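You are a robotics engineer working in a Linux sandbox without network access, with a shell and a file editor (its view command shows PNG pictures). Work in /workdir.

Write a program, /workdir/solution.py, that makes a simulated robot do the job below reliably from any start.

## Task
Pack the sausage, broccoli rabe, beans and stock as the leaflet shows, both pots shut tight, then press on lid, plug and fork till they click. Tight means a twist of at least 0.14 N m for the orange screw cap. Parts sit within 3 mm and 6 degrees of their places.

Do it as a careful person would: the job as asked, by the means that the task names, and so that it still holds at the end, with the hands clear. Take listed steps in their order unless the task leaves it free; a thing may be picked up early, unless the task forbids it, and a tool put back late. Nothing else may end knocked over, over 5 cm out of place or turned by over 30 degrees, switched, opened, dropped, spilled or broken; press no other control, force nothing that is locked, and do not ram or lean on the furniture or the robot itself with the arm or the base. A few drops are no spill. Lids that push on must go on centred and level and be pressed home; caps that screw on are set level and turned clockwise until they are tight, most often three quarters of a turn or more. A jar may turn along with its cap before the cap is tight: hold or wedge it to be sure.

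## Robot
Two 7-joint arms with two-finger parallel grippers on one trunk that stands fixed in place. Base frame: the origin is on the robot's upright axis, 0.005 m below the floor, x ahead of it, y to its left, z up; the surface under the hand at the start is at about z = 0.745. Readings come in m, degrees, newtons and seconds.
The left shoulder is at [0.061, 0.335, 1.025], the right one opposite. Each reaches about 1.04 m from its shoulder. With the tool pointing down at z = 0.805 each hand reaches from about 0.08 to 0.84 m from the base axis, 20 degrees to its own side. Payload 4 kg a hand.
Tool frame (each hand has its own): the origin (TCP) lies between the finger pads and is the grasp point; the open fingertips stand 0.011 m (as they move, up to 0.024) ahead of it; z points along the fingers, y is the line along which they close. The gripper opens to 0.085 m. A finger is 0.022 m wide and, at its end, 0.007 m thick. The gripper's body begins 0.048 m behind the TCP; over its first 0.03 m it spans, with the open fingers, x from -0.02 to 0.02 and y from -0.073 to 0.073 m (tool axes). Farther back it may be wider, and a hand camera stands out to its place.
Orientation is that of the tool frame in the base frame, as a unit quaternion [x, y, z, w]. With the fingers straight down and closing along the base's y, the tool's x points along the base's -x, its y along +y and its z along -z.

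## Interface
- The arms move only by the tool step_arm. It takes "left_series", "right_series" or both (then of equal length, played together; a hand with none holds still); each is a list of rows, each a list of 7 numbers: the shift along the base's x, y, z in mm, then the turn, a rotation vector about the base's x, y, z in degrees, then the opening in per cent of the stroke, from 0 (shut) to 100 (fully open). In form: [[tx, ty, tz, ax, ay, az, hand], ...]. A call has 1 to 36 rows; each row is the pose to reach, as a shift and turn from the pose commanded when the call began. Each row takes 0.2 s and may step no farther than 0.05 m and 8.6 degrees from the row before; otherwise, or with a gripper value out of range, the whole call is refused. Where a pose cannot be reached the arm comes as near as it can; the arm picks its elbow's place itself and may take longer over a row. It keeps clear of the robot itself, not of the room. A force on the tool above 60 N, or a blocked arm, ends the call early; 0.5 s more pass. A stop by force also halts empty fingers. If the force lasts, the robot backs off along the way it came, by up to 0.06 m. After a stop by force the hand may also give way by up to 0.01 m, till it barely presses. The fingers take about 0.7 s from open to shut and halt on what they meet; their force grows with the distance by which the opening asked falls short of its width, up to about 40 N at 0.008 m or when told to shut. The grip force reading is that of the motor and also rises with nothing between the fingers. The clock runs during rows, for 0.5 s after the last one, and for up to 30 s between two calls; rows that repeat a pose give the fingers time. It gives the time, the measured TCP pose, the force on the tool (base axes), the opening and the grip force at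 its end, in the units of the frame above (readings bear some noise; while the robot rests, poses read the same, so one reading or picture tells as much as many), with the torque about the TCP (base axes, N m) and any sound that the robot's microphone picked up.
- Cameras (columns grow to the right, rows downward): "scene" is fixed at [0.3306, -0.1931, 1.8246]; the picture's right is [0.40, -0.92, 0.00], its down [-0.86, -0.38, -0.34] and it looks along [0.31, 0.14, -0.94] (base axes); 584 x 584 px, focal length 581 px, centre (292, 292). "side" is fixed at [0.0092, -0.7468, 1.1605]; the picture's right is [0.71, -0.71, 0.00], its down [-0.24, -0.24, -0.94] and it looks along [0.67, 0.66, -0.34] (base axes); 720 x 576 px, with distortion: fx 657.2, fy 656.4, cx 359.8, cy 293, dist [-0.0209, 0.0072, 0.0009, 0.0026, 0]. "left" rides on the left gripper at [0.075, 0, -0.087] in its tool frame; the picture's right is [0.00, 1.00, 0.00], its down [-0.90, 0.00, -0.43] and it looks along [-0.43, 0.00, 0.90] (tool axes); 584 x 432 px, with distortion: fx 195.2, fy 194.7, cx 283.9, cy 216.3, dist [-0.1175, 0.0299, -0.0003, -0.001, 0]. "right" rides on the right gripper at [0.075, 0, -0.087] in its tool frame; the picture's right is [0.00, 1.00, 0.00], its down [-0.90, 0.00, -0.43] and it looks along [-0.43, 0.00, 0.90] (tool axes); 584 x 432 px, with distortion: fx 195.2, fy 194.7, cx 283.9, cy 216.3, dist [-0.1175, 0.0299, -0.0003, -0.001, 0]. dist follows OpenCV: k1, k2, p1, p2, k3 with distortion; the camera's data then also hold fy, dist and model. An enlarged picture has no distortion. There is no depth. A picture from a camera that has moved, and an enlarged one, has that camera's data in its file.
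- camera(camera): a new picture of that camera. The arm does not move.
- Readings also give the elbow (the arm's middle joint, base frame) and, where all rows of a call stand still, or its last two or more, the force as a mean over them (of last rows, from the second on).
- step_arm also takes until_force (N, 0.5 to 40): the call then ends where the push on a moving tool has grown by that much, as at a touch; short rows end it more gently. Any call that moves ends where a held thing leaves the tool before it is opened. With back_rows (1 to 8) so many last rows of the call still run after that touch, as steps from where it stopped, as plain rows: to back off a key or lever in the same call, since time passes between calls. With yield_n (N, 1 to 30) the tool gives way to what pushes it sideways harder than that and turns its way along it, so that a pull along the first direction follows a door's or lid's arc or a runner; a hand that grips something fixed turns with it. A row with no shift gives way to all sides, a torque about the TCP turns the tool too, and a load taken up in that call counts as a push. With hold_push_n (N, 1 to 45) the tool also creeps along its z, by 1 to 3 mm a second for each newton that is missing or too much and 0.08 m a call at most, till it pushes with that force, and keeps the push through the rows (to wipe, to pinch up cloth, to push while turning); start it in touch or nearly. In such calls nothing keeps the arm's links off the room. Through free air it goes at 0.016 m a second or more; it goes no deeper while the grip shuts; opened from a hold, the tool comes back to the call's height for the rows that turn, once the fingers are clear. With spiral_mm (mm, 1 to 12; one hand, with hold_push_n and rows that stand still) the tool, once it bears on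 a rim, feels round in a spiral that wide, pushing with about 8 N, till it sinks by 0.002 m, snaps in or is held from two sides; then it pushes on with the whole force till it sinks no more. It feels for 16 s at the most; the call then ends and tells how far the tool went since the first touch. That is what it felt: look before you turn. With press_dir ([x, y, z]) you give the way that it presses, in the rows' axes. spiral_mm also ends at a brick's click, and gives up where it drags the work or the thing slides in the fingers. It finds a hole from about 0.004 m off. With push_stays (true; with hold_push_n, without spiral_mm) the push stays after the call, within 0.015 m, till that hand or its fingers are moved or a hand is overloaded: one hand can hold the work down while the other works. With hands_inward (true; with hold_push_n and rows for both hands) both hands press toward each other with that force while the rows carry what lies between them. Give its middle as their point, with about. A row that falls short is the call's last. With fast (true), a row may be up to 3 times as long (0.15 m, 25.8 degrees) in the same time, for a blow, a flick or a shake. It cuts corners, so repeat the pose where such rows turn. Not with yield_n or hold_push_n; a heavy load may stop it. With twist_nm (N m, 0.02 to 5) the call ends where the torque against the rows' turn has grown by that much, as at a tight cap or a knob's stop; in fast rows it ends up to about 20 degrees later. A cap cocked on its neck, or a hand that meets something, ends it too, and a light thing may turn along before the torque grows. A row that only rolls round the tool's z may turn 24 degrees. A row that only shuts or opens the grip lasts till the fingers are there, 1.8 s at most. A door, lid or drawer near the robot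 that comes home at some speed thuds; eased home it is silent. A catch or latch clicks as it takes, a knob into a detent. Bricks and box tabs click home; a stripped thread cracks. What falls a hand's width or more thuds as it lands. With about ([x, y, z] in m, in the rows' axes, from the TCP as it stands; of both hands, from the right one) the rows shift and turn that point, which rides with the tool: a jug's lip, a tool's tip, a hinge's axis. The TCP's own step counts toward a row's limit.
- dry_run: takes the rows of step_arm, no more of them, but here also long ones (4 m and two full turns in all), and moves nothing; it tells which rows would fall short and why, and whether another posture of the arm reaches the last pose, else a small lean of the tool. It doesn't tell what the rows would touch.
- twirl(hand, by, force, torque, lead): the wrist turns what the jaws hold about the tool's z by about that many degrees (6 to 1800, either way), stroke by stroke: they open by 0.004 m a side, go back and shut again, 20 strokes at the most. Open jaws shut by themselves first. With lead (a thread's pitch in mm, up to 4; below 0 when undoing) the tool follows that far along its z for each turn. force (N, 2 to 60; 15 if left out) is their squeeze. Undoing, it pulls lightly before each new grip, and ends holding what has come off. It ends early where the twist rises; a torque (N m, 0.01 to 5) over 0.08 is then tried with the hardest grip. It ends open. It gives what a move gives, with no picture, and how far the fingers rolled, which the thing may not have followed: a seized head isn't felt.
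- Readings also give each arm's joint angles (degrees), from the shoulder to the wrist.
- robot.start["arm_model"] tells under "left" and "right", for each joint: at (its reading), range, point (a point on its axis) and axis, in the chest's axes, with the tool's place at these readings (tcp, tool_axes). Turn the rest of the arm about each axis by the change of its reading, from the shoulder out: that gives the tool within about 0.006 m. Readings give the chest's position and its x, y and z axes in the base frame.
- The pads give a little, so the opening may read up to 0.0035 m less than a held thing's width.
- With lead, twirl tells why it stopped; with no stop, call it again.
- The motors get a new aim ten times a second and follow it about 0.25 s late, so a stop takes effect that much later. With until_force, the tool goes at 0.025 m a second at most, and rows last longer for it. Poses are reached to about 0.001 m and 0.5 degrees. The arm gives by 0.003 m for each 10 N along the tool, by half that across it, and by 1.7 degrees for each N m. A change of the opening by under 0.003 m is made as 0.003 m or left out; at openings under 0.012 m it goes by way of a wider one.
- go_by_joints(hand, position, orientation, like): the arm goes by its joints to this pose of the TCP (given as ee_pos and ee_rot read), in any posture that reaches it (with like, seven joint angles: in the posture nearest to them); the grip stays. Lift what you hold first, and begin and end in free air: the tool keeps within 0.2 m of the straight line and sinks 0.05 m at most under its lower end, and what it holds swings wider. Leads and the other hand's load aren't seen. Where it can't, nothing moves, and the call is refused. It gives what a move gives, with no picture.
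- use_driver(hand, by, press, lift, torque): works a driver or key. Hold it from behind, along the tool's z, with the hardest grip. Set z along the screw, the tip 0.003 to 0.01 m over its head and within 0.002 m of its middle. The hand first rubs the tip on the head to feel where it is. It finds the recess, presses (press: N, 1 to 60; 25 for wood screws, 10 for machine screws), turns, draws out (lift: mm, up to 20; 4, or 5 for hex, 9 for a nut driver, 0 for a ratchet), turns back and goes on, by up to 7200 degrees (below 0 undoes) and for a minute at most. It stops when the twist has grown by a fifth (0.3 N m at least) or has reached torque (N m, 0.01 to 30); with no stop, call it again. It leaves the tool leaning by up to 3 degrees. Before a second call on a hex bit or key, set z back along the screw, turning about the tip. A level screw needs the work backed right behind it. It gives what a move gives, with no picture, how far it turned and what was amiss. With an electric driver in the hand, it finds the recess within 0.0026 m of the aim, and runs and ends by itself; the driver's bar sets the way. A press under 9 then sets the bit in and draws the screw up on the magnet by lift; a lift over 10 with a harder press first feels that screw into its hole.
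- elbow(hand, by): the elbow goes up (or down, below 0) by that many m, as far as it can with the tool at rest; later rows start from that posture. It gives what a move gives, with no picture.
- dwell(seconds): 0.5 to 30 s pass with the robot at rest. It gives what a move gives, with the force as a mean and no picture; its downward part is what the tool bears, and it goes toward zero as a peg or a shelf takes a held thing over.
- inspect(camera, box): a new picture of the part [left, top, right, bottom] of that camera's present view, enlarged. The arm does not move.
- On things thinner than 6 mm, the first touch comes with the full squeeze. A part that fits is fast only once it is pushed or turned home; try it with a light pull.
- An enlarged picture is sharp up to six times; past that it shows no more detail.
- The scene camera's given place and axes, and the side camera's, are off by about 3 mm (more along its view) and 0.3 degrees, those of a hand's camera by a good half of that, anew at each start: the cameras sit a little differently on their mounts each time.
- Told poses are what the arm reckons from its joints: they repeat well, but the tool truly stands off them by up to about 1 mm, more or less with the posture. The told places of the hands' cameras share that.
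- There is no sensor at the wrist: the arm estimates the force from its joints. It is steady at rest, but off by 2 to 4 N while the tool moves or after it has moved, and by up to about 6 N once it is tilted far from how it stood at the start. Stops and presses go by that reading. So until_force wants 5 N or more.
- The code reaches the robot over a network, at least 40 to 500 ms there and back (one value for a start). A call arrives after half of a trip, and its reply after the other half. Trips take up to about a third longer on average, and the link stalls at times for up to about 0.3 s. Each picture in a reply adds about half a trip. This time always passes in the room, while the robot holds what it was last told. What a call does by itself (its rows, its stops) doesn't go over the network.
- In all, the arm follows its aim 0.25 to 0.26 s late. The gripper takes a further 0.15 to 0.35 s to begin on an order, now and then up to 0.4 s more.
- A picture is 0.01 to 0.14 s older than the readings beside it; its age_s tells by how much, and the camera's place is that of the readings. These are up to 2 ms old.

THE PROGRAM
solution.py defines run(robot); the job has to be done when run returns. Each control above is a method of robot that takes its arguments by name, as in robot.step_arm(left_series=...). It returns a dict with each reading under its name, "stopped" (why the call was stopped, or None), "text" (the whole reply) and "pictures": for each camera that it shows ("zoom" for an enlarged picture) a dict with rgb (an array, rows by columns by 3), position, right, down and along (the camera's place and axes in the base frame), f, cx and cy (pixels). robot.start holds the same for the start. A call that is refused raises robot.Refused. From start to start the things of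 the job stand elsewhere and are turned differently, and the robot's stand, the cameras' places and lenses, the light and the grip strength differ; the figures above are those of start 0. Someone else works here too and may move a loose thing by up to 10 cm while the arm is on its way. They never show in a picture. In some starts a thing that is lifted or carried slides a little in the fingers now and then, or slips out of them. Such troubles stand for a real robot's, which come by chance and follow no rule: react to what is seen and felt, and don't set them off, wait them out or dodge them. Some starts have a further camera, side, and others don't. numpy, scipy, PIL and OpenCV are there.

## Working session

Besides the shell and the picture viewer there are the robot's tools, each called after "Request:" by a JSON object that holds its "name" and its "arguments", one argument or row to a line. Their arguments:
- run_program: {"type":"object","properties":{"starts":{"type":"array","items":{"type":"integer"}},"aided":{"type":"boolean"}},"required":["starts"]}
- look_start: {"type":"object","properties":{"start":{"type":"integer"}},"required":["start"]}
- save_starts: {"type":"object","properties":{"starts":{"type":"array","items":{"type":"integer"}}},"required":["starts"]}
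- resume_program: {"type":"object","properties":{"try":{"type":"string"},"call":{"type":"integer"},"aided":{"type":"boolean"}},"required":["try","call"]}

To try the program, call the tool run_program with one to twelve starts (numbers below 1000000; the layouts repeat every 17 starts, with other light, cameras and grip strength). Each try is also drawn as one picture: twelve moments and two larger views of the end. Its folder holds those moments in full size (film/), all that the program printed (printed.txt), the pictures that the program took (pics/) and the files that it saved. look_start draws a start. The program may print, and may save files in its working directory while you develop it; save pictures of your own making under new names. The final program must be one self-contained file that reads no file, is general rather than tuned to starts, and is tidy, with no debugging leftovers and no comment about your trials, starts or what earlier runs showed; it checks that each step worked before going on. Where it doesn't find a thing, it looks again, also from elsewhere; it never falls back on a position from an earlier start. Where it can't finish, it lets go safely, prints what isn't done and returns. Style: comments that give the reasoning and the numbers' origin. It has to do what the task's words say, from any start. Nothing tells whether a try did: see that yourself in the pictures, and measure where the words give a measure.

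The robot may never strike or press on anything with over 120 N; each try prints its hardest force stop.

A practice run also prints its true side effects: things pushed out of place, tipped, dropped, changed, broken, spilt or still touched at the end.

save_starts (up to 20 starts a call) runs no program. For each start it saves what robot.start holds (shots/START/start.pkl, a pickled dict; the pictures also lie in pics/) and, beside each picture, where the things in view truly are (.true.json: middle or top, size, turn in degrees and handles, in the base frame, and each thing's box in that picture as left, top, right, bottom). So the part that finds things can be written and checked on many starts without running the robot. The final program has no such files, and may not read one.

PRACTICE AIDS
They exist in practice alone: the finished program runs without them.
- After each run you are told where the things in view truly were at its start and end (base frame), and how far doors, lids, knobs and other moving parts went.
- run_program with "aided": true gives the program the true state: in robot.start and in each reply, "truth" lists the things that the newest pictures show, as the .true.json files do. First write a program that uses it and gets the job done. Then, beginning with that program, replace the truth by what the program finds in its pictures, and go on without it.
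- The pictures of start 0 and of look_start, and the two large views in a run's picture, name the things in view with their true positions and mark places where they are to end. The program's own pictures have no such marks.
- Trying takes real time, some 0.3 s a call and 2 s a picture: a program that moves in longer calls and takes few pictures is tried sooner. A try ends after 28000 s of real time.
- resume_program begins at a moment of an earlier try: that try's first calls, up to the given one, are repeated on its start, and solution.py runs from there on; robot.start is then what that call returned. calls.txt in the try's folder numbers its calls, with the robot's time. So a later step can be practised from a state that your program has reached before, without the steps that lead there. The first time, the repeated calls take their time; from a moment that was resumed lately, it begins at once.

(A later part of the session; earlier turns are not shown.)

```bash
cd /workdir && cat src/70_job.py | head -520
```

```text
# ------------------------------------------------------------------------------------- the job

class Job:
    def __init__(self, robot):
        self.robot = robot
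        self.arms = [Arm(robot, side) for side in ("left", "right")]
        self.eyes = {arm: Camera(robot, arm.side, arm) for arm in self.arms}
        self.scene = Camera(robot, "scene")
        self.bench = Bench()
        self.calibrated = []
        self.load = None            # (arm, thing) while a thing is held
        self.in_hand = None         # that thing's pose in the tool's axes
        self.flaws = {}             # for each place, what is amiss with the part in it

    # ---- moving about

    def travel(self, arm, goal):
        """Brings the hand to the goal, over all things and round the leaflet."""
        points = hand_points(round(arm.opening))[::3]
        if self.load and self.load[0] is arm:
            points = np.vstack([points, apply(self.in_hand, self.load[1].kind.shell)])
        below = max(pose[2, 3] - apply(pose, points)[:, 2].min() for pose in (arm.aim, goal))
        leaflets = self.bench.all(LEAFLET)
        for inward in (0, 60, 120, 200):
            poses = arm.route(goal, self.bench.top + 12 + below, inward)
            rooms = [self.bench.clearance(apply(pose, points), leaflets) for pose in poses]
            if min(rooms) >= min(15, rooms[0] - 2, rooms[-1] - 2):
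                break
        if not arm.follow(poses) and arm.reading["stopped"]:
            raise Setback(f"the {arm.side} arm was stopped: {arm.reading['stopped']}")
        arm.raise_elbow()
        if norm(between(arm.aim, goal)) > 1 and not arm.line(goal):
            raise Setback(f"the {arm.side} arm falls short")

    def park(self, arms):
        for arm in arms:
            if norm(between(arm.aim, arm.home)) > 20:
                self.travel(arm, arm.home)
                arm.unwind()

    def go(self, arm, goal):
        self.park([other for other in self.arms if other is not arm])
        way = between(arm.aim, goal)
        if norm(way[:2]) > 15 or norm(way[3:]) > 12:
            self.travel(arm, goal)
        elif norm(way) > 0.2:
            arm.line(goal)

    def stand_over(self, arm, point, height, back=0.0, aside=0.0):
        """Has the hand's camera, which is pitched by 25 degrees, look down on a point."""
        azimuth, radius = arm.polar(shift(*point))[:2]
        poses = [arm.from_polar(azimuth + np.degrees(aside / radius), radius - back,
                                point[2] + height, 0, pitch, 0) for pitch in (-25, -10, 10, -40, -50)]
        self.go(arm, next((pose for pose in poses if arm.reaches(pose)),
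                          arm.within_reach(poses[-1 if radius > 500 else 2])))

    def look_down(self, arm, point, height):
        self.stand_over(arm, point, height)
        return self.eyes[arm].look(rings((1.5 * height, point[2]), at=point))

    # ---- seeing

    def look_at(self, arm, kind, pose, margin=8):
        view = self.eyes[arm].look(apply(pose, kind.points), margin)
        view.screens = self.bench.screens(kind)
        return view

    def calibrate(self, arm):
        """Finds how a hand camera truly sits, which is some mm off the told place: its shift
        from the finger pads, seen against the box's pale floor, its tilt from the level rim."""
        if arm in self.calibrated:
            return
        camera, box = self.eyes[arm], self.bench.box
        arm.jaws(60)
        wide = self.look_down(arm, box.pose[:3, 3], 125)
        camera.balance(wide)
        tool = camera.stood
        pads = Kind("pads", [Edge(DARK, [
            apply(shift(z=tip_ahead(arm.gap) - 15.2) @ turn(x=90),
                  slab(PAD_HALF, 15, 3.5, side * arm.gap / 2, side * (arm.gap / 2 + PAD_THICK)))
            for side in (-1, 1)])], [])
        close = camera.look(apply(tool, pads.points), 8)
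        close.covered[:] = 0
        pose = box.pose
        for _ in range(3):
            seen, pad_support = fit([close], pads, tool, (5, 5, 5, 0.01, 0.01, 0.2))
            wide.place(tool @ inv(seen) @ wide.pose)
            pose, support = hunt(wide, BOX, levelled(pose), (15, 15, 15, 0.3, 0.3, 5))
            wide.place(moved(tool, np.r_[0, 0, 0, -lean(pose[:3, 2])]) @ inv(tool) @ wide.pose)
            close.place(wide.pose)
        if support < CLEAR or pad_support < SURE:
            raise self.bench.lose(box, "does not show clearly")
        camera.error = inv(tool) @ wide.pose @ inv(camera.mount)
        box.pose = facing(wide, BOX, levelled(pose), FLAT, 4)[0]
        self.calibrated.append(arm)
        self.bench.level += (box.pose[2, 3] - self.bench.level) / len(self.calibrated)

    def overlook(self):
        """The scene picture with the arms out of the way."""
        self.park(self.arms)
        view = self.scene.look()
        self.scene.balance(view)
        view.keep_to_table(self.bench.level)
        return view

    def enlarge(self, kind, pose):
        return self.scene.look(apply(pose, kind.points), 25)

    def survey(self):
        """Finds all that is not packed yet in the scene picture. What is found is masked out,
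        so the plainest things come first. The box's walls hide what lies in it."""
        bench = self.bench
        view = bench.overview = self.overlook()
        bench.backdrop = bench.backdrop or view
        self.find_box(view, self.enlarge)
        bench.things = [thing for thing in bench.things
                        if thing.kind in (BOX, RACK, LEAFLET) or bench.in_box(thing)
                        or thing.examined and not thing.odd
                        or likeness(view, thing.kind, thing.pose) > 0.3]
        bench.mask(view)
        for kind in (LEAFLET, LID, DIVIDER, BOARD, POT_LID, CAP, PLUG, BUNDLE, SAUSAGE, STOCK,
                     BEANS, FORK, RING):
            count = (bench.wanted(kind) if kind in HOLDS else 1) - len(bench.all(kind))
            for thing in self.spot(view, kind, count) if count > 0 else []:
                bench.add(thing, view.eye)
                view.cover(thing.kind, thing.pose)

    def spot(self, view, kind, count):
        """So many things of a kind, as the scene picture shows them."""
        def closer(kind, pose):
            return bench.mask(self.enlarge(kind, pose))

        bench = self.bench
        middle = np.array([600, 0, bench.level])
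        if kind is LEAFLET:
            box = bench.box.pose
            behind = box[:3, 1] * np.sign(box[0, 1])
            return seek(view, [kind], box[:3, 3] + 170 * behind, 200,
                        angles=list(heading(behind) + np.arange(-48, 49, 6)))
        if kind is DIVIDER and count == 2:
            for rack in seek(view, [FULL_RACK], middle, 750, least=0.45, closer=closer):
                rack.kind, rack.home = RACK, rack.pose
                bench.things = [thing for thing in bench.things if thing.kind is not RACK] + [rack]
                return [Thing(kind, rack.pose @ slot) for slot in IN_RACK]
        spare = sum(ghost.kind in postures(kind) for ghost in bench.ghosts) // 2
        found = seek(view, postures(kind) + [BLEACHED_STOCK] * (kind is STOCK), middle, 750,
                     count + spare + (kind in bench.handled), closer=closer)
        for thing in found:
            if thing.kind is BLEACHED_STOCK:
                thing.kind = STOCK
        return [thing for thing in found if not bench.haunted(thing)][:count]

    def find_box(self, view, closer=None):
        """Seeks the box anew, as far as someone may have moved it; once it is shut, its lid.
        It keeps its sense of which end is which, as the contents hide the marks."""
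        box = self.bench.box
        kind, on_box = self.bench.box_sign()
        for seen in seek(view, [kind], (box.pose @ on_box)[:3, 3], 140, least=0.45, closer=closer):
            pose = seen.pose @ inv(on_box) @ turn(z=180 * (seen.pose[:3, 0] @ box.pose[:3, 0] < 0))
            if norm(between(box.pose, pose) * [1, 1, 0, 0, 0, 2]) > 10:
                self.bench.move_box(pose)
            return True
        return False

    def peek(self, kind, x, y, radius=250):
        """Whether a hand camera finds another thing of this kind round a spot."""
        arm, bench = nearest(self.arms, shift(x, y)), self.bench
        view = self.look_down(arm, (x, y, bench.level), 210)
        if arm not in self.calibrated:
            self.eyes[arm].balance(view)
        view.keep_to_table(bench.level)
        for rise in (0, 50):        # it may have come to lie across the box
            for thing in seek(bench.mask(view), postures(kind), (x, y, bench.level + rise), radius,
                              least=0.4):
                if not bench.haunted(thing):
                    thing.odd = True
                    bench.things.append(thing)
                    return True
        return False

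    def sweep(self, kind):
        """Looks all over the table with the hand cameras, a second time from other stands."""
        if not any(self.peek(kind, x + off, y + off) for off in (0, -70)
                   for y in (0, -300, 300, -600, 600) for x in (400, 700)):
            raise Defeat(f"the {kind.name} is nowhere to be seen")

    def search(self, kind):
        """Looks for a missing part: first in the box, where it would be in the others' way,
        and all over the table once no other of its kind is left."""
        if not self.peek(kind, *self.bench.box.pose[:2, 3], 190) and not self.bench.all(kind):
            self.survey()
            if not self.bench.all(kind):
                self.sweep(kind)

    def measure_box(self, arm):
        """Measures the box from where the hand is, so that the arm's own error drops out."""
        box = self.bench.box
        kind, on_box = self.bench.box_sign()
        view = self.look_at(arm, kind, box.pose @ on_box)
        if self.load:
            view.cover(self.load[1].kind, self.eyes[arm].stood @ self.in_hand)
        for lid in self.bench.all(LID):     # the rim shows through it, at half the contrast
            if self.bench.in_box(lid) or self.load == (arm, lid):
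                kind, view.contrast = BOX, 0.45
        pose, support = hunt(view, kind, box.pose @ on_box, FLAT)
        if support > SURE and kind is LID and self.load and self.load[1].kind is PLUG:
            vent = fit([self.look_at(arm, VENT_RING, pose)], VENT_RING, pose, (4, 4, *[0.01] * 4), 4)
            pose = vent[0] if vent[1] > CLEAR else pose
        if support > SURE:
            self.bench.move_box(levelled(pose) @ inv(on_box))
        return support > SURE

    def examine(self, thing):
        """Finds how a thing lies that has fallen or showed poorly. In one picture a raised and
        tipped thing looks much like a flat one, so it is looked at from two sides."""
        arm, bench, views = nearest(self.arms, thing.pose), self.bench, []
        arm.jaws(STROKE)
        for aside in (-50, 50):
            self.stand_over(arm, thing.pose[:3, 3], 110 + np.ptp(thing.kind.points) / 5, 45, aside)
            views.append(self.look_at(arm, thing.kind, thing.pose, 50))
        if bench.in_box(thing) and thing.kind is not LID:
            self.measure_box(arm)
        for rack in bench.all(RACK):        # it may have been pushed
            if apart(rack.pose, thing.pose) < 120:
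                view = bench.mask(self.look_at(arm, RACK, rack.pose, 50))
                seen = seek(view, [RACK], rack.pose[:3, 3], 60, least=0.45)
                rack.pose = seen[0].pose if seen else rack.pose
        bench.recognise(views, thing)

    def measure(self, arm, thing):
        """Measures a loose thing from above it. Gives the picture and the doubt that is left.
        Its size tells its height to some 3 mm; known ground tells it better."""
        kind = thing.kind
        if thing.examined:
            doubt = np.r_[4, 4, 1.2, np.maximum(kind.tips, 0.05), 4]
        elif kind is DIVIDER:       # its rack or its slots hold it so
            doubt = FLAT
        else:
            doubt = np.r_[12, 12, 15, np.maximum(np.multiply(kind.tips, 8), 0.05), 20]
        view = self.look_at(arm, kind, thing.pose, 14)
        if not thing.examined:
            pose, support = surest(facing(view, kind, thing.pose, doubt, span) for span in (8, 16))
        elif kind.marks:            # its outline alone leaves open which way round it is
            pose, support = facing(view, kind, thing.pose, doubt, 4)
        else:
            pose, support = fit([view], kind, thing.pose, doubt, 4)
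        thing.odd = not credible([view], kind, pose, support, 0.25 if thing.examined else 0.7)
        if thing.odd and likeness(view, kind, pose) < 0.1:
            raise self.bench.lose(thing, "is not where it was seen")
        thing.pose = pose
        if not thing.examined:
            thing.odd |= kind is BUNDLE and norm(lean(bundle_axis([view], apply(pose, [0, 0, 14])))) > 11
            if self.bench.settle([view], thing, support):
                doubt = FLAT
        return view, doubt

    def measure_load(self):
        """Measures how the held thing sits in the fingers; it may have slid, most likely
        straight down. The jaws leave it free only along their pads and about the line between
        them. As they vouch that it is there, a faint outline will do."""
        arm, thing = self.load
        view = self.look_at(arm, thing.kind, arm.pose @ self.in_hand)
        tool = self.eyes[arm].stood
        pivot = 0.05 if thing.kind is BUNDLE else 1.2
        pose, support = fit([view], thing.kind, tool @ self.in_hand, (1, 0.4, 3, 0.3, pivot, 0.7), 8)
        if support < CLEAR:
            wider = fit([view], thing.kind, tool @ self.in_hand, (4, 1, 8, 1, 6 * pivot, 3), 16)
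            if wider[1] > support + 0.25:
                pose, support = wider
        if support < 0.3 or not arm.holds():
            raise Setback(f"the {thing.kind.name} does not sit in the fingers")
        self.in_hand = inv(tool) @ pose

    def check(self, arm, thing, place):
        """Measures a part that was left in its place, and the box, which may have been nudged.
        The box lid hides the box, but as it was felt to go on, the box is right under it."""
        if thing.kind is not LID:
            self.measure_box(arm)
        goal = self.bench.box.pose @ place.pose
        view = self.look_at(arm, thing.kind, goal, 10)
        doubt = (6, 6, 3, 3, 3, 6) if place.push or place.kind is CAP else (6, 6, 0.7, 0.1, 0.1, 6)
        if place.kind is DIVIDER:       # the walls hide its ends, and leave them no play
            doubt = (0.3, *doubt[1:])
        for doubt, span in ((doubt, 8), ((12, 12, 8, 0.1, 10, 15), 16)):
            thing.pose, support = fit([view], thing.kind, goal, doubt, span)
            if support > SURE:
                if thing.kind is LID and self.bench.misfit(thing, place) < 2:
                    nudge = between(goal, thing.pose) * [1, 1, 0, 0, 0, 1]
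                    self.bench.box.pose = moved(self.bench.box.pose, nudge)
                return
        if not thing.clicked:
            raise self.bench.lose(thing, "does not show in its place")

    # ---- handling

    def pick(self, thing, plan, replan):
        """Takes the thing. Gives the plan as made anew after a close look, or None if that look
        calls for another move altogether."""
        arm, kind, bench = plan.arm, thing.kind, self.bench
        arm.jaws(plan.grip.hold.width + 24)
        self.go(arm, arm.within_reach(shift(z=HOVER) @ plan.take @ plan.grip.pose))
        first, doubt = self.measure(arm, thing)
        thing.pose[2, 3] = max(thing.pose[2, 3], bench.level)
        plan = not thing.odd and replan()
        if not plan or plan.arm is not arm:
            return None
        tool, stance, hold = plan.take @ plan.grip.pose, inv(thing.pose) @ plan.take, plan.grip.hold
        arm.jaws(max((min(hold.free + more, STROKE) for more in (20, 12, 6, 2)),
                     key=lambda gap: min(bench.room(tool, gap, bench.others(thing)), 2)))
        self.go(arm, shift(z=HOVER) @ tool)
        thing.odd = True        # should anything go wrong from here on
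        if not arm.lower(shift(z=4) @ tool, 0):
            raise Setback(f"something is in the way of the fingers at the {kind.name}")
        # A last look: someone may just have moved it, and two pictures tell its height.
        second = self.look_at(arm, kind, thing.pose)
        if (fit([second], kind, thing.pose, doubt, 4)[1] < SURE - 0.15
                and likeness(second, kind, thing.pose) < 0.75 * likeness(first, kind, thing.pose)):
            raise bench.lose(thing, "has been moved")
        thing.pose = fit([first, second], kind, thing.pose, doubt, 4)[0]
        thing.pose[2, 3] = max(thing.pose[2, 3], bench.level)
        if hold.feel:       # the fingertips come down as the jaws shut
            arm.jaws(hold.free + 2)
        arm.lower(shift(z=-hold.feel) @ thing.pose @ stance @ plan.grip.pose, 3 + hold.feel)
        if not arm.grip(hold):
            raise Setback(f"the jaws missed the {kind.name}")
        thing.pose, thing.examined, thing.jammed = thing.pose @ stance, False, False
        self.load, self.in_hand = (arm, thing), inv(arm.aim) @ thing.pose
        bench.handled.add(kind.part)
        if not bench.wanted(LID) and not bench.in_box(thing):      # out from under the lid's rim
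            lid = [other for other in bench.others(thing) if other.kind is LID]
            shell = apply(shift(z=RIM - 4) @ thing.pose, kind.shell)
            aside = max([(0, 0, 2), *rings((10, 2), count=8)],
                        key=lambda aside: min(bench.clearance(shell + aside, lid), 6))
            if any(aside[:2]):
                arm.line(shift(*aside) @ arm.aim)
        return plan

    def let_go(self):
        (arm, thing), self.load = self.load, None
        thing.pose, thing.odd = arm.pose @ self.in_hand, False
        arm.jaws(arm.hold.free)
        arm.rise(HOVER)

    def hover(self, leave):
        """Carries the load to above where it is to be left, clear of the box and all in it."""
        arm = self.load[0]
        lift = max(self.bench.top + 12 - leave[2, 3], 45 if self.load[1].kind is LID else 25)
        self.go(arm, arm.within_reach(shift(z=lift) @ leave @ inv(self.in_hand)))

    def set_down(self, leave):
        arm = self.load[0]
        self.hover(leave)
        arm.lower(shift(z=-1) @ leave @ inv(self.in_hand), 10)
        self.let_go()

    def hand_over(self, plan):
        """Passes the load to the other hand, which looks at it first."""
        (giver, thing), taker, grip = self.load, plan.then.arm, plan.then.grip
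        part = thing.kind.upright
        self.go(giver, plan.leave @ inv(self.in_hand))
        taker.jaws(grip.hold.free + 8)
        self.travel(taker, plan.then.take @ grip.pose @ shift(z=-HOVER))
        view = self.eyes[taker].look(apply(plan.then.take, part.points), 8)
        pose, support = fit([view], part, plan.then.take, (3, 3, 3, 5, 5, 5), 8)
        taker.line((pose if support > 0.3 else plan.then.take) @ grip.pose, step=5, until_force=8.0)
        held = giver.holds() and taker.grip(grip.hold)
        free = giver if held else taker
        free.jaws(max(free.opening, free.gap + 8))
        free.line(free.aim @ shift(z=-HOVER))
        if held:
            thing.kind, thing.pose = part, levelled(thing.pose)
            self.load, self.in_hand = (taker, thing), inv(grip.pose)
        self.park([free])
        if not held:
            raise Setback(f"the other hand missed the {part.name}")

    def line_up(self, stance, place):
        """Measures box and load from above the place; gives the pose in which to leave it."""
        (arm, thing), bench = self.load, self.bench
        for _ in range(3):
            self.hover(bench.box.pose @ place.pose @ stance)
            self.measure_load()
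            before = arm.aim
            if not self.measure_box(arm):
                arm.rise(110)
                if not (self.find_box(self.eyes[arm].look()) or self.find_box(self.scene.look())):
                    break
            goal = bench.box.pose @ place.pose
            way = bench.stance(arm, thing.kind, Grip(arm.hold, inv(self.in_hand)), goal,
                               bench.others(thing), True, 0)
            stance = inv(goal) @ way[1] if way else stance
            change = between(before, goal @ stance @ inv(self.in_hand))
            if before is arm.aim and norm(change[:2]) < 25 and norm(change[3:]) < 12:
                return goal @ stance
        raise Setback("the box is not where it was seen")

    def seat(self, stance, place):
        """Lowers the load into its place. Where it lands on an edge instead, it is lifted and
        tried again close by: the seats leave only about 1 mm of play. Heights are good to about
        1 mm, so one that is too great still counts if another try ended higher yet."""
        arm, thing = self.load
        clicks, soft, highest = arm.clicks, thing.kind in FOOD, 0
        # A divider that is two thirds down its slots drops the rest, however it has slid.
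        proud = 15 if thing.kind is DIVIDER else place.proud
        tries = np.vstack([np.zeros((2, 3)), rings((0.7, 0), count=4),
                           rings((1.3, 0), (2.2, 0), count=6)])
        leave = self.line_up(stance, place)
        for aside in tries[:3 if soft else None]:
            tool = shift(*-aside) @ leave @ inv(self.in_hand)
            arm.line(arm.within_reach(shift(z=arm.aim[2, 3] - tool[2, 3]) @ tool), rest=0)
            arm.lower(shift(z=0.5 if soft else -3) @ tool, 5 if soft else 14)
            # Pushed or slid off the rim, the box lid may jolt the food out of place.
            if thing.kind is LID and arm.pose[2, 3] - tool[2, 3] > proud:
                leave = self.line_up(stance, place)
                continue
            if place.push and arm.clicks == clicks:
                arm.push(place.push)
            if not arm.holds():
                break
            height = arm.pose[2, 3] - tool[2, 3]
            highest = max(highest, height)
            if arm.clicks > clicks or height < np.clip(highest - 1.5, proud, proud + 0.7):
                arm.line(shift(z=max(arm.pose[2, 3] - arm.aim[2, 3], 0)) @ arm.aim, rest=0)
                return
            arm.rise(4)
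            if not aside.any():
                self.measure_load()
        raise Setback(f"the {thing.kind.name} does not go into its place")

    def fingertips_on(self, thing, gap=0, sweep=0, sink=3):
        """An arm and its poses, through a clockwise turn of up to the sweep, that have its
        fingertips on top of a thing. It leans as little as its reach allows."""
        along = HOLDS[FORK][0].shifts[0] if thing.kind is FORK else 0
        top = shift(*apply(thing.pose, [along, 0, thing.kind.height]))
        others, ways = self.bench.others(thing), []
        for arm, pitch in itertools.product(self.arms, (0, -10, -20, -30, -40)):
            poses = np.array([top @ turn(z=arm.polar(top)[0] + twist) @ turn(y=pitch) @ DOWN
                              @ shift(PAD_HALF if pitch else 0, 0, -tip_ahead(gap))
                              for twist in range(140, -141, -7)])
            free = [ok and self.bench.room(shift(z=-sink) @ pose, gap, others) > 0.5
                    for ok, pose in zip(arm.reaches(poses, 20), poses)]
            for first in np.flatnonzero(free):
                run = poses[first:first + [*free[first:first + sweep // 7 + 1], 0].index(0)]
                swing = arm.twist(run[len(run) // 2]) - (0 if sweep else arm.twist(arm.aim))
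                if len(run) > sweep // 25:
                    ways.append((abs(pitch) - len(run) + abs(swing) / 60
                                 + 5 * (apart(arm.aim, top) > 100), arm, run))
        if not ways:
            raise Setback(f"the fingertips can't get on top of the {thing.kind.name}")
        return min(ways, key=lambda way: way[0])[1:]

    def touch(self, arm, pose):
        """Brings the fingertips down on a top; gives how much higher it is than the pose."""
        if arm.lower(shift(z=-12) @ pose, 17):
            raise Setback("the fingertips found nothing to press on")
        return arm.pose[2, 3] - pose[2, 3]

    def press_home(self, arm, pose, thing):
        """Presses on top of a part with the shut fingers, harder each time, till it clicks.
        Push fits take up to 45 N, more than a part can be pushed by its sides."""
        arm.jaws(0)
        self.go(arm, shift(z=12) @ pose)
        clicks = arm.clicks
        for force in (32, 44, 54, 58):
            self.touch(arm, pose)
            arm.press(force)
            arm.rise(3)
            if arm.clicks > clicks:
                break
        proud = self.touch(arm, pose)
        arm.rise(HOVER)
        arm.jaws(60)
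        if arm.clicks == clicks and thing.kind is FORK and not thing.corrections:
            thing.kind = INVERTED[FORK]     # it looks the same so, but its clips don't take it
        if arm.clicks == clicks and (proud > 1.2 or thing.kind.upright):
            thing.odd = thing.jammed = True
            raise Setback(f"the {thing.kind.name} has not clicked")

    def tighten(self, arm, poses):
        """Screws the cap down with the fingertips on its top: beside it there is no room to go
        round. Their push also holds the pot on the box's floor, by 0.006 N m for each newton,
        so 42 N let the cap be tightened to well over 0.14 N m before the pot turns along.
        The thread is 450 degrees long; a light push does for most of it. True if the cap has
        sunk, as it does by over 3 mm when it runs on its thread, and the twist was felt."""
        def stroke(force, poses, **guard):
            heights.append(heights[-1] + self.touch(arm, shift(z=heights[-1]) @ poses[0]))
            # Over 33 mm from its aim, the arm takes itself for blocked.
            push = between(arm.aim, arm.loaded(force))[:3]
            pushed = shift(*push * min(1, 33 / norm(push))) @ shift(z=heights[-1]) @ poses
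            lifted = shift(z=heights[-1] + 6) @ poses
            arm.line(pushed[0], step=8)
            stop = "" if arm.follow(pushed[1:], **guard) else arm.reading["text"]
            arm.line(shift(z=lifted[0, 2, 3] - arm.pose[2, 3]) @ arm.pose, step=10, rest=0)
            back = lifted[np.abs(arm.twist(lifted) - arm.twist(arm.aim)).argmin()::-1]
            arm.line(back[0], rest=0)
            arm.follow(back)
            return stop

        heights = [3.0]
        arm.jaws(ON_CAP)
        self.go(arm, shift(z=11) @ poses[0])
        for _ in np.arange(CAP_START, 445, 7 * (len(poses) - 1)):
            stroke(12, poses)
        felt = any("torque grew" in stroke(42, poses, twist_nm=TIGHT) for _ in range(3))
        # The twist is read roughly, so a whole further stroke goes on till the pot turns along.
        felt &= not all(stroke(42, poses[:8]) for _ in range(3))
        arm.rise(HOVER)
        arm.jaws(60)
        return felt and (heights[1] - heights[-1] > 2 or heights[-1] < 1)

    def fill(self, thing, plan, place):
        """Puts one part in its place and looks how it sits."""
        bench, arms, goal = self.bench, [plan.arm], self.bench.box.pose @ place.pose
        plan = self.pick(thing, plan, lambda: bench.plan_hand_over(self.arms, thing, goal)
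                         if thing.kind.upright else bench.plan(arms, thing, goal, True, 0))
        if not plan:
            return
        if plan.then:
            self.hand_over(plan)
            plan = plan.then
```

```bash
cd /workdir && sed -n 520,730p src/70_job.py
```

```text
            plan = plan.then
        arm, clicks = plan.arm, plan.arm.clicks
        self.seat(inv(goal) @ plan.leave, place)
        if thing.kind is CAP:       # start the thread while the jaws keep the cap level
            arm.follow([shift(z=-2) @ arm.aim @ self.in_hand @ turn(z=-angle) @ inv(self.in_hand)
                        for angle in np.linspace(0, CAP_START, 8)])
        self.let_go()
        thing.clicked = place.push > 0 and arm.clicks > clicks
        self.check(arm, thing, place)

    def put_aside(self, thing, plan):
        """Brings a part to a free spot, and stands it up if the plan says so."""
        arms, goal, kind = [plan.arm], plan.goal, thing.kind
        if plan := self.pick(thing, plan, lambda: self.bench.plan(arms, thing, goal, False, 0)):
            self.set_down(plan.leave)
            thing.pose, thing.odd = goal, bool(kind.upright)
            if tilt(goal) > 45:
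                thing.kind, thing.pose = kind.upright, goal @ kind.rest

    def drag(self, thing, way=None):
        """Draws a part along with the fingertips on its top; with no way given, into the open.
        They hold better than its ground does, so 2.5 N will do; more would take the box along."""
        arm, (tool,) = self.fingertips_on(thing, sink=-2)
        way = self.bench.way_out(self.arms, thing, arm, tool) if way is None else way
        thing.odd = True
        if way is None:
            raise Setback(f"no grip gets the {thing.kind.name} to its place")
        self.go(arm, arm.within_reach(shift(z=HOVER) @ tool))
        arm.jaws(0)
        soft = thing.kind.part in FOOD
        arm.lower(shift(z=-np.clip(thing.corrections - 1, 0, 3) if soft else -10) @ tool, 14)
        arm.line(arm.loaded(2.5))
        start = arm.pose
        arm.line(shift(*way) @ arm.aim, step=5, until_force=15.0)
        thing.pose = shift(*between(start, arm.pose)[:2]) @ thing.pose
        arm.rise(HOVER)

    def fasten(self, thing, place):
        """Screws or presses home a part that sits in its place, and ticks the place off."""
        if thing.kind is CAP or place.push and not thing.clicked:
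            thing.pose = levelled(thing.pose)
            thing.pose[2, 3] = (self.bench.box.pose @ place.pose)[2, 3]     # touch tells the rest
            arm, poses = self.fingertips_on(thing, *(ON_CAP, 150) * (thing.kind is CAP))
            if apart(arm.aim, poses[0]) > 100:      # a hand that was away looks first
                self.go(arm, arm.within_reach(shift(z=HOVER) @ poses[len(poses) // 2]))
                return self.check(arm, thing, place)
            if thing.kind is CAP:
                if not self.tighten(arm, poses):
                    self.flaws[place] = "may not be tight"
            else:
                self.press_home(arm, poses[0], thing)
        self.bench.things.remove(thing)
        self.bench.packed.append(place)

    def slide_box(self, goal):
        """Slides the box along the table by a wall, or by the handle once it is shut."""
        bench = self.bench
        on_box = bench.box_sign()[1]
        plan = bench.plan_slide(self.arms, goal)
        if not plan:
            raise Setback("the box can't be slid")
        arm, hold, grip = plan.arm, plan.grip.hold, on_box @ plan.grip.pose
        arm.jaws(hold.free + 8)
        self.go(arm, shift(z=HOVER) @ bench.box.pose @ grip)
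        if not self.measure_box(arm):
            raise Setback("the box is not where it was seen")
        tool = bench.box.pose @ grip
        self.go(arm, shift(z=HOVER) @ tool)
        if not arm.lower(tool, 0):
            raise Setback("something is in the way of the fingers at the box")
        arm.jaws(hold.squeeze)
        way = between(bench.box.pose, goal)
        arm.follow([moved(bench.box.pose, way * share) @ grip
                    for share in np.linspace(0, 1, 20)], until_force=15.0)
        bench.move_box(levelled(arm.pose @ inv(grip)))
        arm.jaws(hold.free)
        arm.rise(HOVER)
        if not self.measure_box(arm):
            raise Setback("the box is not where it was slid to")

    # ---- the whole

    def recover(self):
        """After a setback: a load goes back to where it was taken, and the hands go up."""
        if self.load:
            arm, thing = self.load
            arm.rise(max(self.bench.top + 12 - (arm.aim @ self.in_hand)[2, 3], 0))
            try:
                self.measure_load()
            except Setback:
                if not arm.holds():     # it has fallen, most likely not far
                    self.load = None
                    self.bench.things.remove(thing)
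                    arm.jaws(STROKE)
                    self.peek(thing.kind, *arm.aim[:2, 3], 130)
            if self.load:
                self.set_down(self.bench.refuge(arm, thing, Grip(arm.hold, inv(self.in_hand))))
        for arm in self.arms:
            if (short := self.bench.top + 40 - arm.aim[2, 3]) > 0:
                arm.jaws(max(arm.opening, arm.gap + 4) if arm.opening < arm.gap - 1 else arm.opening)
                arm.rise(short)

    def persist(self, action, tries):
        """Repeats an action till it reports that it is done, with a fresh look after a setback."""
        failed = False
        while True:
            try:
                if failed:
                    self.recover()
                    if self.bench.overview:
                        self.bench.upset = True
                        self.survey()
                failed = False
                if action():
                    return
            except (Setback, self.robot.Refused, *NO_FIT) as trouble:
                print("Setback:", trouble)
                failed, tries = True, tries - 1
            tries -= 0.2        # a round that gets nowhere must not go on for ever either
            if tries <= 0:
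                raise Defeat("too many setbacks")

    def prepare(self):
        """Finds the box, calibrates all cameras on it, and finds the rest."""
        bench = self.bench
        bench.things = self.spot(self.overlook(), BOX, 1)
        if not bench.things:
            self.sweep(BOX)
        for arm in sorted(self.arms, key=lambda arm: arm.polar(bench.box.pose)[1]):
            self.calibrate(arm)
        self.park(self.arms)
        seen, support = hunt(self.enlarge(BOX, bench.box.pose), BOX, bench.box.pose, FLAT)
        if support > SURE:
            self.scene.error = shift(*between(seen, bench.box.pose)[:3]) @ self.scene.error
        self.survey()
        return True

    def advance(self, step):
        """One move toward filling the places of a step; true once all are filled. Taking a part
        out of the box again is delicate, so after some tries it stays, and is reported."""
        bench = self.bench
        places = [place for place in step if place not in bench.packed]
        if not places:
            return True
        for kind in dict.fromkeys(place.kind for place in places):
            if len(bench.all(kind)) < bench.wanted(kind):
                self.search(kind)
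            for thing in bench.all(kind):
                if thing.odd:
                    self.examine(thing)
        for place in places:
            for thing in filter(bench.in_box, bench.all(place.kind)):
                misfit = 0 if thing.clicked else bench.misfit(thing, place)
                if misfit < NEAR_ENOUGH + 0.1 * min(thing.corrections, 3) ** 2 and not thing.jammed:
                    self.flaws[place] = "sits a little off its place" if misfit > 1 else None
                    self.fasten(thing, place)
                    return False
                if thing.kind is BUNDLE and misfit < 3 and tilt(thing.pose) < 3:
                    thing.corrections += 1      # there is no room to take it again
                    self.drag(thing, between(thing.pose, bench.box.pose @ place.pose)[:2])
                    return False
        thing, plan, place = bench.choose(self.arms, places)
        thing.corrections += bench.in_box(thing) or not plan
        if ((not plan or step is STEPS[1]) and bench.box.corrections < 3
                and (goal := bench.handier(self.arms)) is not None):
            bench.box.home = bench.box.pose if bench.box.home is None else bench.box.home
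            bench.box.corrections += 1
            self.slide_box(goal)
        elif not plan and not thing.examined:
            self.examine(thing)
        elif not plan and thing.corrections > 6:
            raise Defeat(f"the {thing.kind.name} is stuck")
        elif not plan:
            self.drag(thing)
        elif place:
            self.fill(thing, plan, place)
        elif any(apart(arm.aim, arm.home) > 20 for arm in self.arms):
            self.survey()           # a free spot is chosen from a fresh picture only
        else:
            self.put_aside(thing, plan)
        return False

    def put_box_back(self):
        box = self.bench.box
        if box.home is not None:
            off = between(box.home, box.pose)
            excess = max(norm(off[:2]) / STRAY, abs(off[5]) / 26)
            if excess > 1:
                self.slide_box(moved(box.home, off * 0.8 / excess))
                return False
        self.park(self.arms)
        return True

    def run(self):
        try:
            self.persist(self.prepare, 3)
            for step in STEPS:
                self.persist(lambda: self.advance(step), 5 + 3 * len(step))
            self.persist(self.put_box_back, 3)
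        except Defeat as reason:
            with contextlib.suppress(Setback, self.robot.Refused, *NO_FIT):
                self.recover()
                self.park(self.arms)
            left = [place.kind.name for place in PLACES if place not in self.bench.packed]
            print(f"Not done ({reason}):", ", ".join(left) or "sliding the box back")
        for place in filter(self.flaws.get, PLACES):
            print(f"Not done: a {place.kind.name} {self.flaws[place]}")


def run(robot):
    Job(robot).run()
```

```bash
cd /workdir && cat src/50_fit.py
```

```text
# ----------------------------------------------------------------------------- fitting outlines

FLAT = (8, 8, 1.2, 0.05, 0.05, 8)       # doubt in the pose of a thing that stands on known ground
SURE = 0.55                             # the least share of an outline that a picture must bear out
CLEAR = 0.8                             # false fits reach up to 0.7, true ones mostly over 0.9
NO_FIT = (ValueError, cv2.error)        # what a fit ends in if it runs off to where nothing shows


def outline(view, pieces, spacing):
    """Points along the pieces' joint outline, with the way along it and the way out of it."""
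    found = []
    for piece in pieces:
        local = apply(inv(view.pose), piece)
        flat = np.float32(local[:, :2] / np.maximum(local[:, 2:], 1))
        corners = piece[cv2.convexHull(flat, returnPoints=False)[:, 0]]
        sides = np.roll(corners, -1, axis=0) - corners
        rays = (corners - view.eye) / norm(corners - view.eye, axis=1, keepdims=True)
        out = np.cross(sides, rays)
        lengths = norm(out, axis=1) + 1e-9          # as foreshortened in the picture
        marks = np.arange(spacing / 2, lengths.sum(), spacing)
        side = np.searchsorted(np.cumsum(lengths), marks)
        along, out = sides[side] / lengths[side, None], out[side] / lengths[side, None]
        points = corners[side] + along * (marks - np.cumsum(lengths)[side] + lengths[side])[:, None]
        others = view.paint([other for other in pieces if other is not piece])
        free = ~view.under(others, view.pixels(points + out))
        found.append(np.stack([points, along, out])[:, free])
    return np.concatenate(found, axis=1)


def trace(view, edge, pose, span, sharp):
    """Seeks the edge within a span to both sides of where the pose puts it: roughly by colour,
    or sharply by the steepest change. Gives points, their way out, offsets and their merit,
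    which is below zero where the point is hidden."""
    pieces = [apply(pose, piece) for piece in edge.pieces]
    spacing = np.clip(np.ptp(np.vstack(edge.pieces), axis=0).max() / 40, 0.6, 3)
    points, along, out = outline(view, pieces, spacing)
    offsets = np.arange(-16, 17) * span / 12
    sheet = points[:, None] + offsets[:, None] * out[:, None]
    colours = np.mean([view.colours(sheet + aside * spacing * along[:, None])
                       for aside in (-0.4, 0, 0.4)], axis=0)
    match = edge.colour.match(view.tones(colours))

    def sides(values, near, far):
        return [np.mean([values[:, 4 + way * k:29 + way * k] for k in range(near, far + 1)], axis=0)
                for way in (-1, 1)]

    inner, outer = sides(match, 1, 4)
    merit = outer - inner if edge.sort == "window" else inner - outer
    bright = colours.mean(2)
    level = bright.mean(1, keepdims=True) + 20
    if edge.sort == "line":
        merit = (bright[:, 4:29] - np.maximum(*sides(bright, 4, 4))) / level * 25
    elif edge.sort == "rim":
        merit = np.subtract(*sides(bright, 1, 3)) / level * 8 / view.contrast
    elif sharp and edge.sort != "patch":
        change = norm(np.subtract(*sides(colours, 1, 3)), axis=2) / level
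        coloured = 0.5 if edge.sort in FAINT else np.clip(merit.max(1, keepdims=True), 0, 1)
        merit = change * (2 + 4 * coloured)
    weighed = merit * (1 - 0.4 * (offsets[4:29] / span) ** 2)
    top = weighed.argmax(1)
    peak = np.maximum(merit - 0.7 * merit[np.arange(len(top)), top, None], 0) * (
        np.abs(np.arange(25) - top[:, None]) < 4) + 1e-9
    shown = (view.shows(view.pixels(points)) & view.shows(view.pixels(points + 1.5 * out))
             & ~view.screened(points))
    return (points, out, peak @ offsets[4:29] / peak.sum(1),
            np.where(shown, np.clip(weighed.max(1), 0, 1), -1))


def fit(views, kind, pose, doubt, span=8):
    """Moves a pose till the thing's outline lies on the pictures' edges. Doubt is how far the
    pose may be off, along and about its length, its width and the vertical; it settles what the
    pictures leave open, mainly depth. Also gives the share of the outline in view that the
    pictures bear out."""
    guess = pose
    axes = np.kron(np.eye(2), turn(z=heading(pose[:3, 1]) - 90)[:3, :3])
    stiffness = axes / np.square(doubt) @ axes.T
    finest = max(1.5, 2 * min(norm(pose[:3, 3] - view.eye) / view.picture["f"] for view in views))
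    stages = [(wide, False) for wide in (32, 32, 16, 16, 8, 8, 4) if wide <= span]
    for span, sharp in stages + [(finest + 1, True), (finest, True), (finest, True)]:
        traces = [trace(view, edge, pose, span, sharp) for view in views for edge in kind.edges
                  if (sharp or edge.sort not in FAINT) and edge.faces(apply(inv(pose), view.eye))]
        points, out, offset, merit = map(np.concatenate, zip(*traces))
        slopes = np.c_[out, np.radians(np.cross(points - pose[:3, 3], out))]
        step = np.zeros(6)
        # The few points on the ends of a thin thing count as a fifth of its outline.
        rarity = (out @ inv(out.T @ out / len(out) + 0.005 * np.eye(3)) * out).sum(1)
        votes = np.maximum(rarity / 5, 1)
        # Neighbouring points err alike, so the whole outline counts as some 20 measurements.
        for scatter in np.geomspace(span, max(span / 6, 1.5 * kind.rough), 4):
            weight = np.maximum(merit, 0) ** 2 * 20 * votes / len(votes) * (1.5 / scatter) ** 2 / (
                1 + ((offset - slopes @ step) / scatter) ** 2) ** 2
            step = np.linalg.solve(slopes.T * weight @ slopes + stiffness,
                                   slopes.T * weight @ offset + stiffness @ between(pose, guess))
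        pose = moved(pose, step)
    borne = (merit > 0.3) & (np.abs(offset - slopes @ step) < finest / 4 + 1.5 * kind.rough)
    return pose, votes @ borne / max(votes @ (merit >= 0), 0.2 * len(votes))


def surest(fits):
    """The first fit that is borne out beyond doubt, else the best."""
    best = None
    for result in fits:
        best = max(best or result, result, key=lambda result: result[1])
        if best[1] > 0.9:
            break
    return best


def hunt(view, kind, pose, doubt):
    """Fits from the pose and then from all round it, as one fit may catch on a nearby edge."""
    starts = [(pose, 4)] + [(shift(*aside) @ pose, span) for span in (16, 8) for aside in [
        (0, 0, 0), *rings((9, 0), count=6)]]
    return surest(fit([view], kind, start, doubt, span) for start, span in starts)


def figure(kind, pose, paint):
    """Masks of where the thing shows its colour, and of a band round that where it should not.
    The band is widest at the ends, so that a piece of something longer is no match."""
    middle = kind.points.mean(0)
    body, *inner = kind.edges
    inside = paint([apply(pose, piece) for piece in body.pieces])
    for edge in inner:
        if edge.sort == "window":
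            inside &= 1 - paint([apply(pose, piece) for piece in edge.pieces])
    size = np.ptp(kind.points[:, :2], axis=0)
    growth = np.r_[1 + np.clip(0.35 * size, 12, 40) / size, 1]
    return inside > 0, paint([apply(pose, middle + (piece - middle) * growth)
                              for piece in body.pieces]) > inside


def likeness(view, kind, pose):
    """How well the colours bear the pose out, from 0 to 1."""
    means = []
    for mask in figure(kind, pose, view.paint):
        match = kind.edges[0].colour.match(view.tones(view.rgb[mask & (view.covered == 0)]))
        means.append(match.sum() / max(len(match), 0.4 * mask.sum(), 1))
    return means[0] - means[1]


def credible(views, kind, pose, support, least):
    """A sharp outline makes up for a poor match of colour, as of a sausage on sunny wood."""
    like = np.mean([likeness(view, kind, pose) for view in views])
    return support > least and like > (0.02 if support > CLEAR else 0.2)


def facing(view, kind, pose, doubt, span):
    """Fits a thing, each way round if its colour leaves that in doubt. A mark that would be
    hidden counts half."""
    def clarity(result):
        merit = np.concatenate([trace(view, edge, result[0], 2.0, True)[3]
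                                for edge in kind.marks or kind.edges
                                if edge.faces(apply(inv(result[0]), view.eye))])
        return np.where(merit < 0, 0.5, merit).mean() + (not kind.marks) * result[1]

    ways = (2 if kind.part in (BOX, LID, FORK, BOARD) else
            8 if kind.period and kind.upright and not kind.upright.period else 1)
    return max((fit([view], kind, pose @ turn(z=kind.period * way / ways), doubt, span)
                for way in range(ways)), key=clarity)



def close_up(view, middle, radius):
    """The tones on a sheet that faces the camera, four to the mm, with each one's offset from the
    middle in the sheet's axes, and those axes."""
    axes = turn(*lean(view.eye - middle))
    xs, ys = np.meshgrid(*[np.arange(-radius, radius, 0.25)] * 2)
    offsets = np.stack([xs, ys, 0 * xs], -1)
    colours = cv2.GaussianBlur(view.colours(middle + apply(axes, offsets)), (0, 0), 1.5)
    return view.tones(colours), offsets, axes


def bundle_axis(views, middle):
    """A bundle's axis, pointing up. Its outline is too round to tell it, but its stems, which are
    its strongest green, are wound round the axis. Good to some 5 degrees."""
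    tangents, weights = [np.eye(3)[:2]], [[1e-6] * 2]
    for view in views:
        tones, offsets, axes = close_up(view, middle, 21)
        on = (norm(offsets, axis=2) < 17.5) & (LEAF.match(tones) > 0.5)
        if on.any():
            dy, dx = (slope[on] for slope in np.gradient(tones[..., 2]))
            x, y, _ = 0.93 * offsets[on].T      # its surface is nearer than the sheet
            along = np.cross(np.c_[x, y, np.sqrt(19 ** 2 - x * x - y * y)], np.c_[dx, dy, 0 * dx])
            strength = norm(tones[on, :2], axis=1)
            weight = np.clip(strength / np.percentile(strength, 95) - 0.4, 0, 1) ** 2
            weight *= np.hypot(dx, dy)
            tangents.append(apply(axes, along / (norm(along, axis=1, keepdims=True) + 1e-9)))
            weights.append(weight / (weight.sum() + 1e-9))
    tangents, weights, axis = np.vstack(tangents), np.concatenate(weights), np.zeros(3)
    for _ in range(6):
        agreeing = weights / (1 + (tangents @ axis / 0.2) ** 2)
        axis = np.linalg.eigh(tangents.T * agreeing @ tangents)[1][:, 0]
    return axis if axis[2] > 0 else -axis


def bundle_posture(views, thing):
    """A bundle's kind and pose. On its side it rests with its florets lower than its foot.
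    From a lean of 12 degrees it rights itself, so only what is more counts."""
    middle = apply(thing.pose, [0, 0, thing.kind.height / 2])
    axis = bundle_axis(views, middle)
    slope = norm(lean(axis))
    if slope > 66:
        return FALLEN[BUNDLE], shift(*middle) @ turn(z=heading(-axis)) @ shift(z=-19)
    return BUNDLE, (shift(*middle) @ turn(*lean(axis) * (1 - 12 / max(slope, 12)))
                    @ shift(z=-BUNDLE.height / 2))


def upside_down(views, pose):
    """Whether a bundle shows its smooth foot, where the tones change by 0.03 a mm against 0.1 or
    more among the florets."""
    tops = [close_up(view, apply(pose, [0, 0, 26]), 6.5)[0] for view in views]
    return np.median([np.hypot(*np.gradient(norm(top[..., :2], axis=2), 0.25))
                      for top in tops]) < 0.055


def candidates(view, kind, middle, radius, count, angles=None):
    """Rough poses where the thing may stand within a radius of the middle, the best first.
    The picture is laid flat at the thing's own height and matched with its figure at each turn."""
    size = np.ptp(kind.points[:, :2], axis=0).max()
    cell = max(2.0, size / 70)
    height = middle[2] + kind.points[:, 2].mean()
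    half = int(0.8 * size / cell) + 8
    steps = np.arange(-radius - half * cell, radius + half * cell, cell)
    xs, ys = np.meshgrid(middle[0] + steps, middle[1] + steps)
    sheet = np.stack([xs, ys, np.full_like(xs, height)], -1)
    pixels = view.pixels(sheet.reshape(-1, 3))
    shown = view.shows(pixels).reshape(xs.shape)
    match = np.where(shown, kind.edges[0].colour.match(view.tones(view.colours(sheet))), 0.25)

    def paint(pieces):
        mask = np.zeros((2 * half + 1,) * 2, np.uint8)
        for piece in pieces:
            rays = piece - view.eye
            flat = (view.eye + rays * (height - view.eye[2]) / rays[:, 2:] - middle)[:, :2]
            cv2.fillConvexPoly(mask, cv2.convexHull(np.int32((flat / cell + half).round())), 1)
        return mask

    best, turns = np.zeros(xs.shape), np.zeros(xs.shape)
    for angle in angles or range(0, kind.period or 1, 6):
        inside, band = figure(kind, shift(*middle) @ turn(z=angle), paint)
        pattern = inside / inside.sum() - band / max(band.sum(), 1)
        score = cv2.filter2D(np.float32(match), -1, np.float32(pattern))
        turns[score > best] = angle
        best = np.maximum(best, score)
    best *= view.under(view.table, pixels).reshape(xs.shape)
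    best *= np.hypot(xs - middle[0], ys - middle[1]) < radius
    poses = []
    while len(poses) < count and best.max() > 0.2:
        peak = np.unravel_index(best.argmax(), best.shape)
        poses.append(shift(xs[peak], ys[peak], middle[2]) @ turn(z=turns[peak]))
        best[distance(apply(inv(poses[-1]), sheet.reshape(-1, 3)) * [1, 1, 0], kind.solids[:2])
             .reshape(xs.shape) < 15] = 0
    return poses


def sightings(view, kind, pose, level):
    """Rough poses of a thing near this one, on the table or at some height in the box."""
    return [levelled(pose)] + [rough for rise in (0, 18, 36, RIM) for rough in
                               candidates(view, kind, np.r_[pose[:2, 3], level + rise], 55, 1)]


def toppled(views, thing, level):
    """(kind, pose, support) for a thing that may lie on its side, or lean on something."""
    for kind in postures(thing.kind):
        middle = shift(z=kind.height / 2)
        doubt = np.r_[20, 20, 20, np.maximum(np.multiply(kind.tips, 20), 0.05), 30]
        doubt[3] += 10 * (kind is DIVIDER)
        leans = [(0, 0, 0)] + [apply(turn(z=side), [0, slope, 0]) for slope in (25, 50) * any(kind.tips)
                               for side in range(0, 360, 90 if all(kind.tips) else 180)]
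        for rough in sightings(views[-1], kind, thing.pose, level):
            flat = facing(views[-1], kind, rough, FLAT, 8)[0] @ middle
            for angles in leans:
                yield kind, *fit(views, kind, flat @ turn(*angles) @ inv(middle), doubt, 16)


def tumbled(views, thing, level):
    """The same for a squat round thing, whose axis may point anywhere. Its middle is found
    first; a fit then draws the axis in from up to 15 degrees off."""
    part = thing.kind.part
    centre = shift(z=min(part.height / 2, 15))      # of what is coloured
    flats = sorted((fit(views, part, rough, (20, 20, 20, 0.05, 0.05, 0.05), 16)[0]
                    for rough in sightings(views[-1], part, thing.pose, level)),
                   key=lambda pose: -sum(likeness(view, part, pose) for view in views))
    for flat in flats[:1] + [pose for pose in flats if norm(between(pose, flats[0])) > 12][:1]:
        for slope in range(0, 181, 20):
            kind = part if slope < 50 else INVERTED[part] if (
                slope > 130 and part in INVERTED) else FALLEN[part]
            rest = kind.rest if kind.upright else np.eye(4)
            for side in np.arange(0, 360, 360 / max(int(15 * np.sin(np.radians(slope))), 1)):
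                guess = flat @ centre @ turn(z=side) @ turn(y=slope) @ inv(rest @ centre)
                yield kind, *fit(views, replace(kind, edges=kind.whole or kind.edges), guess,
                                 (10, 10, 10, 0.05 if kind.period else 20, 20, 20))


def seek(view, kinds, middle, radius, count=1, angles=None, least=0.25, closer=None):
    """The likeliest so many things of these kinds, on the level of the middle. Closer gives an
    enlarged picture of a candidate, in which to judge it."""
    roughs = itertools.zip_longest(*[
        [(kind, pose) for pose in candidates(view, kind, np.asarray(middle), radius, count + 3,
                                             angles)] for kind in kinds])
    rated = []

    def best(least):
        things = []
        for score, thing in sorted(rated, key=lambda pair: -pair[0]):
            if score > least and all(apart(thing.pose, other.pose) > 25 for other in things):
                things.append(thing)
        return things[:count]

    for rivals in roughs:
        for kind, rough in filter(None, rivals):
            close, size = closer(kind, rough) if closer else view, np.ptp(kind.points)
            pose, support = facing(close, kind, rough, (20, 20, 0.5, 0.01, 0.01, 20),
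                                   8 if size < 150 else 16 if size < 300 else 32)
            rated.append((likeness(close, kind, pose) * (0.5 + support) - 0.1 * bool(kind.upright),
                          Thing(kind, pose)))
        if len(best(0.8)) == count:     # nothing but the thing sought scores over 0.45
            break
    return best(least)
```

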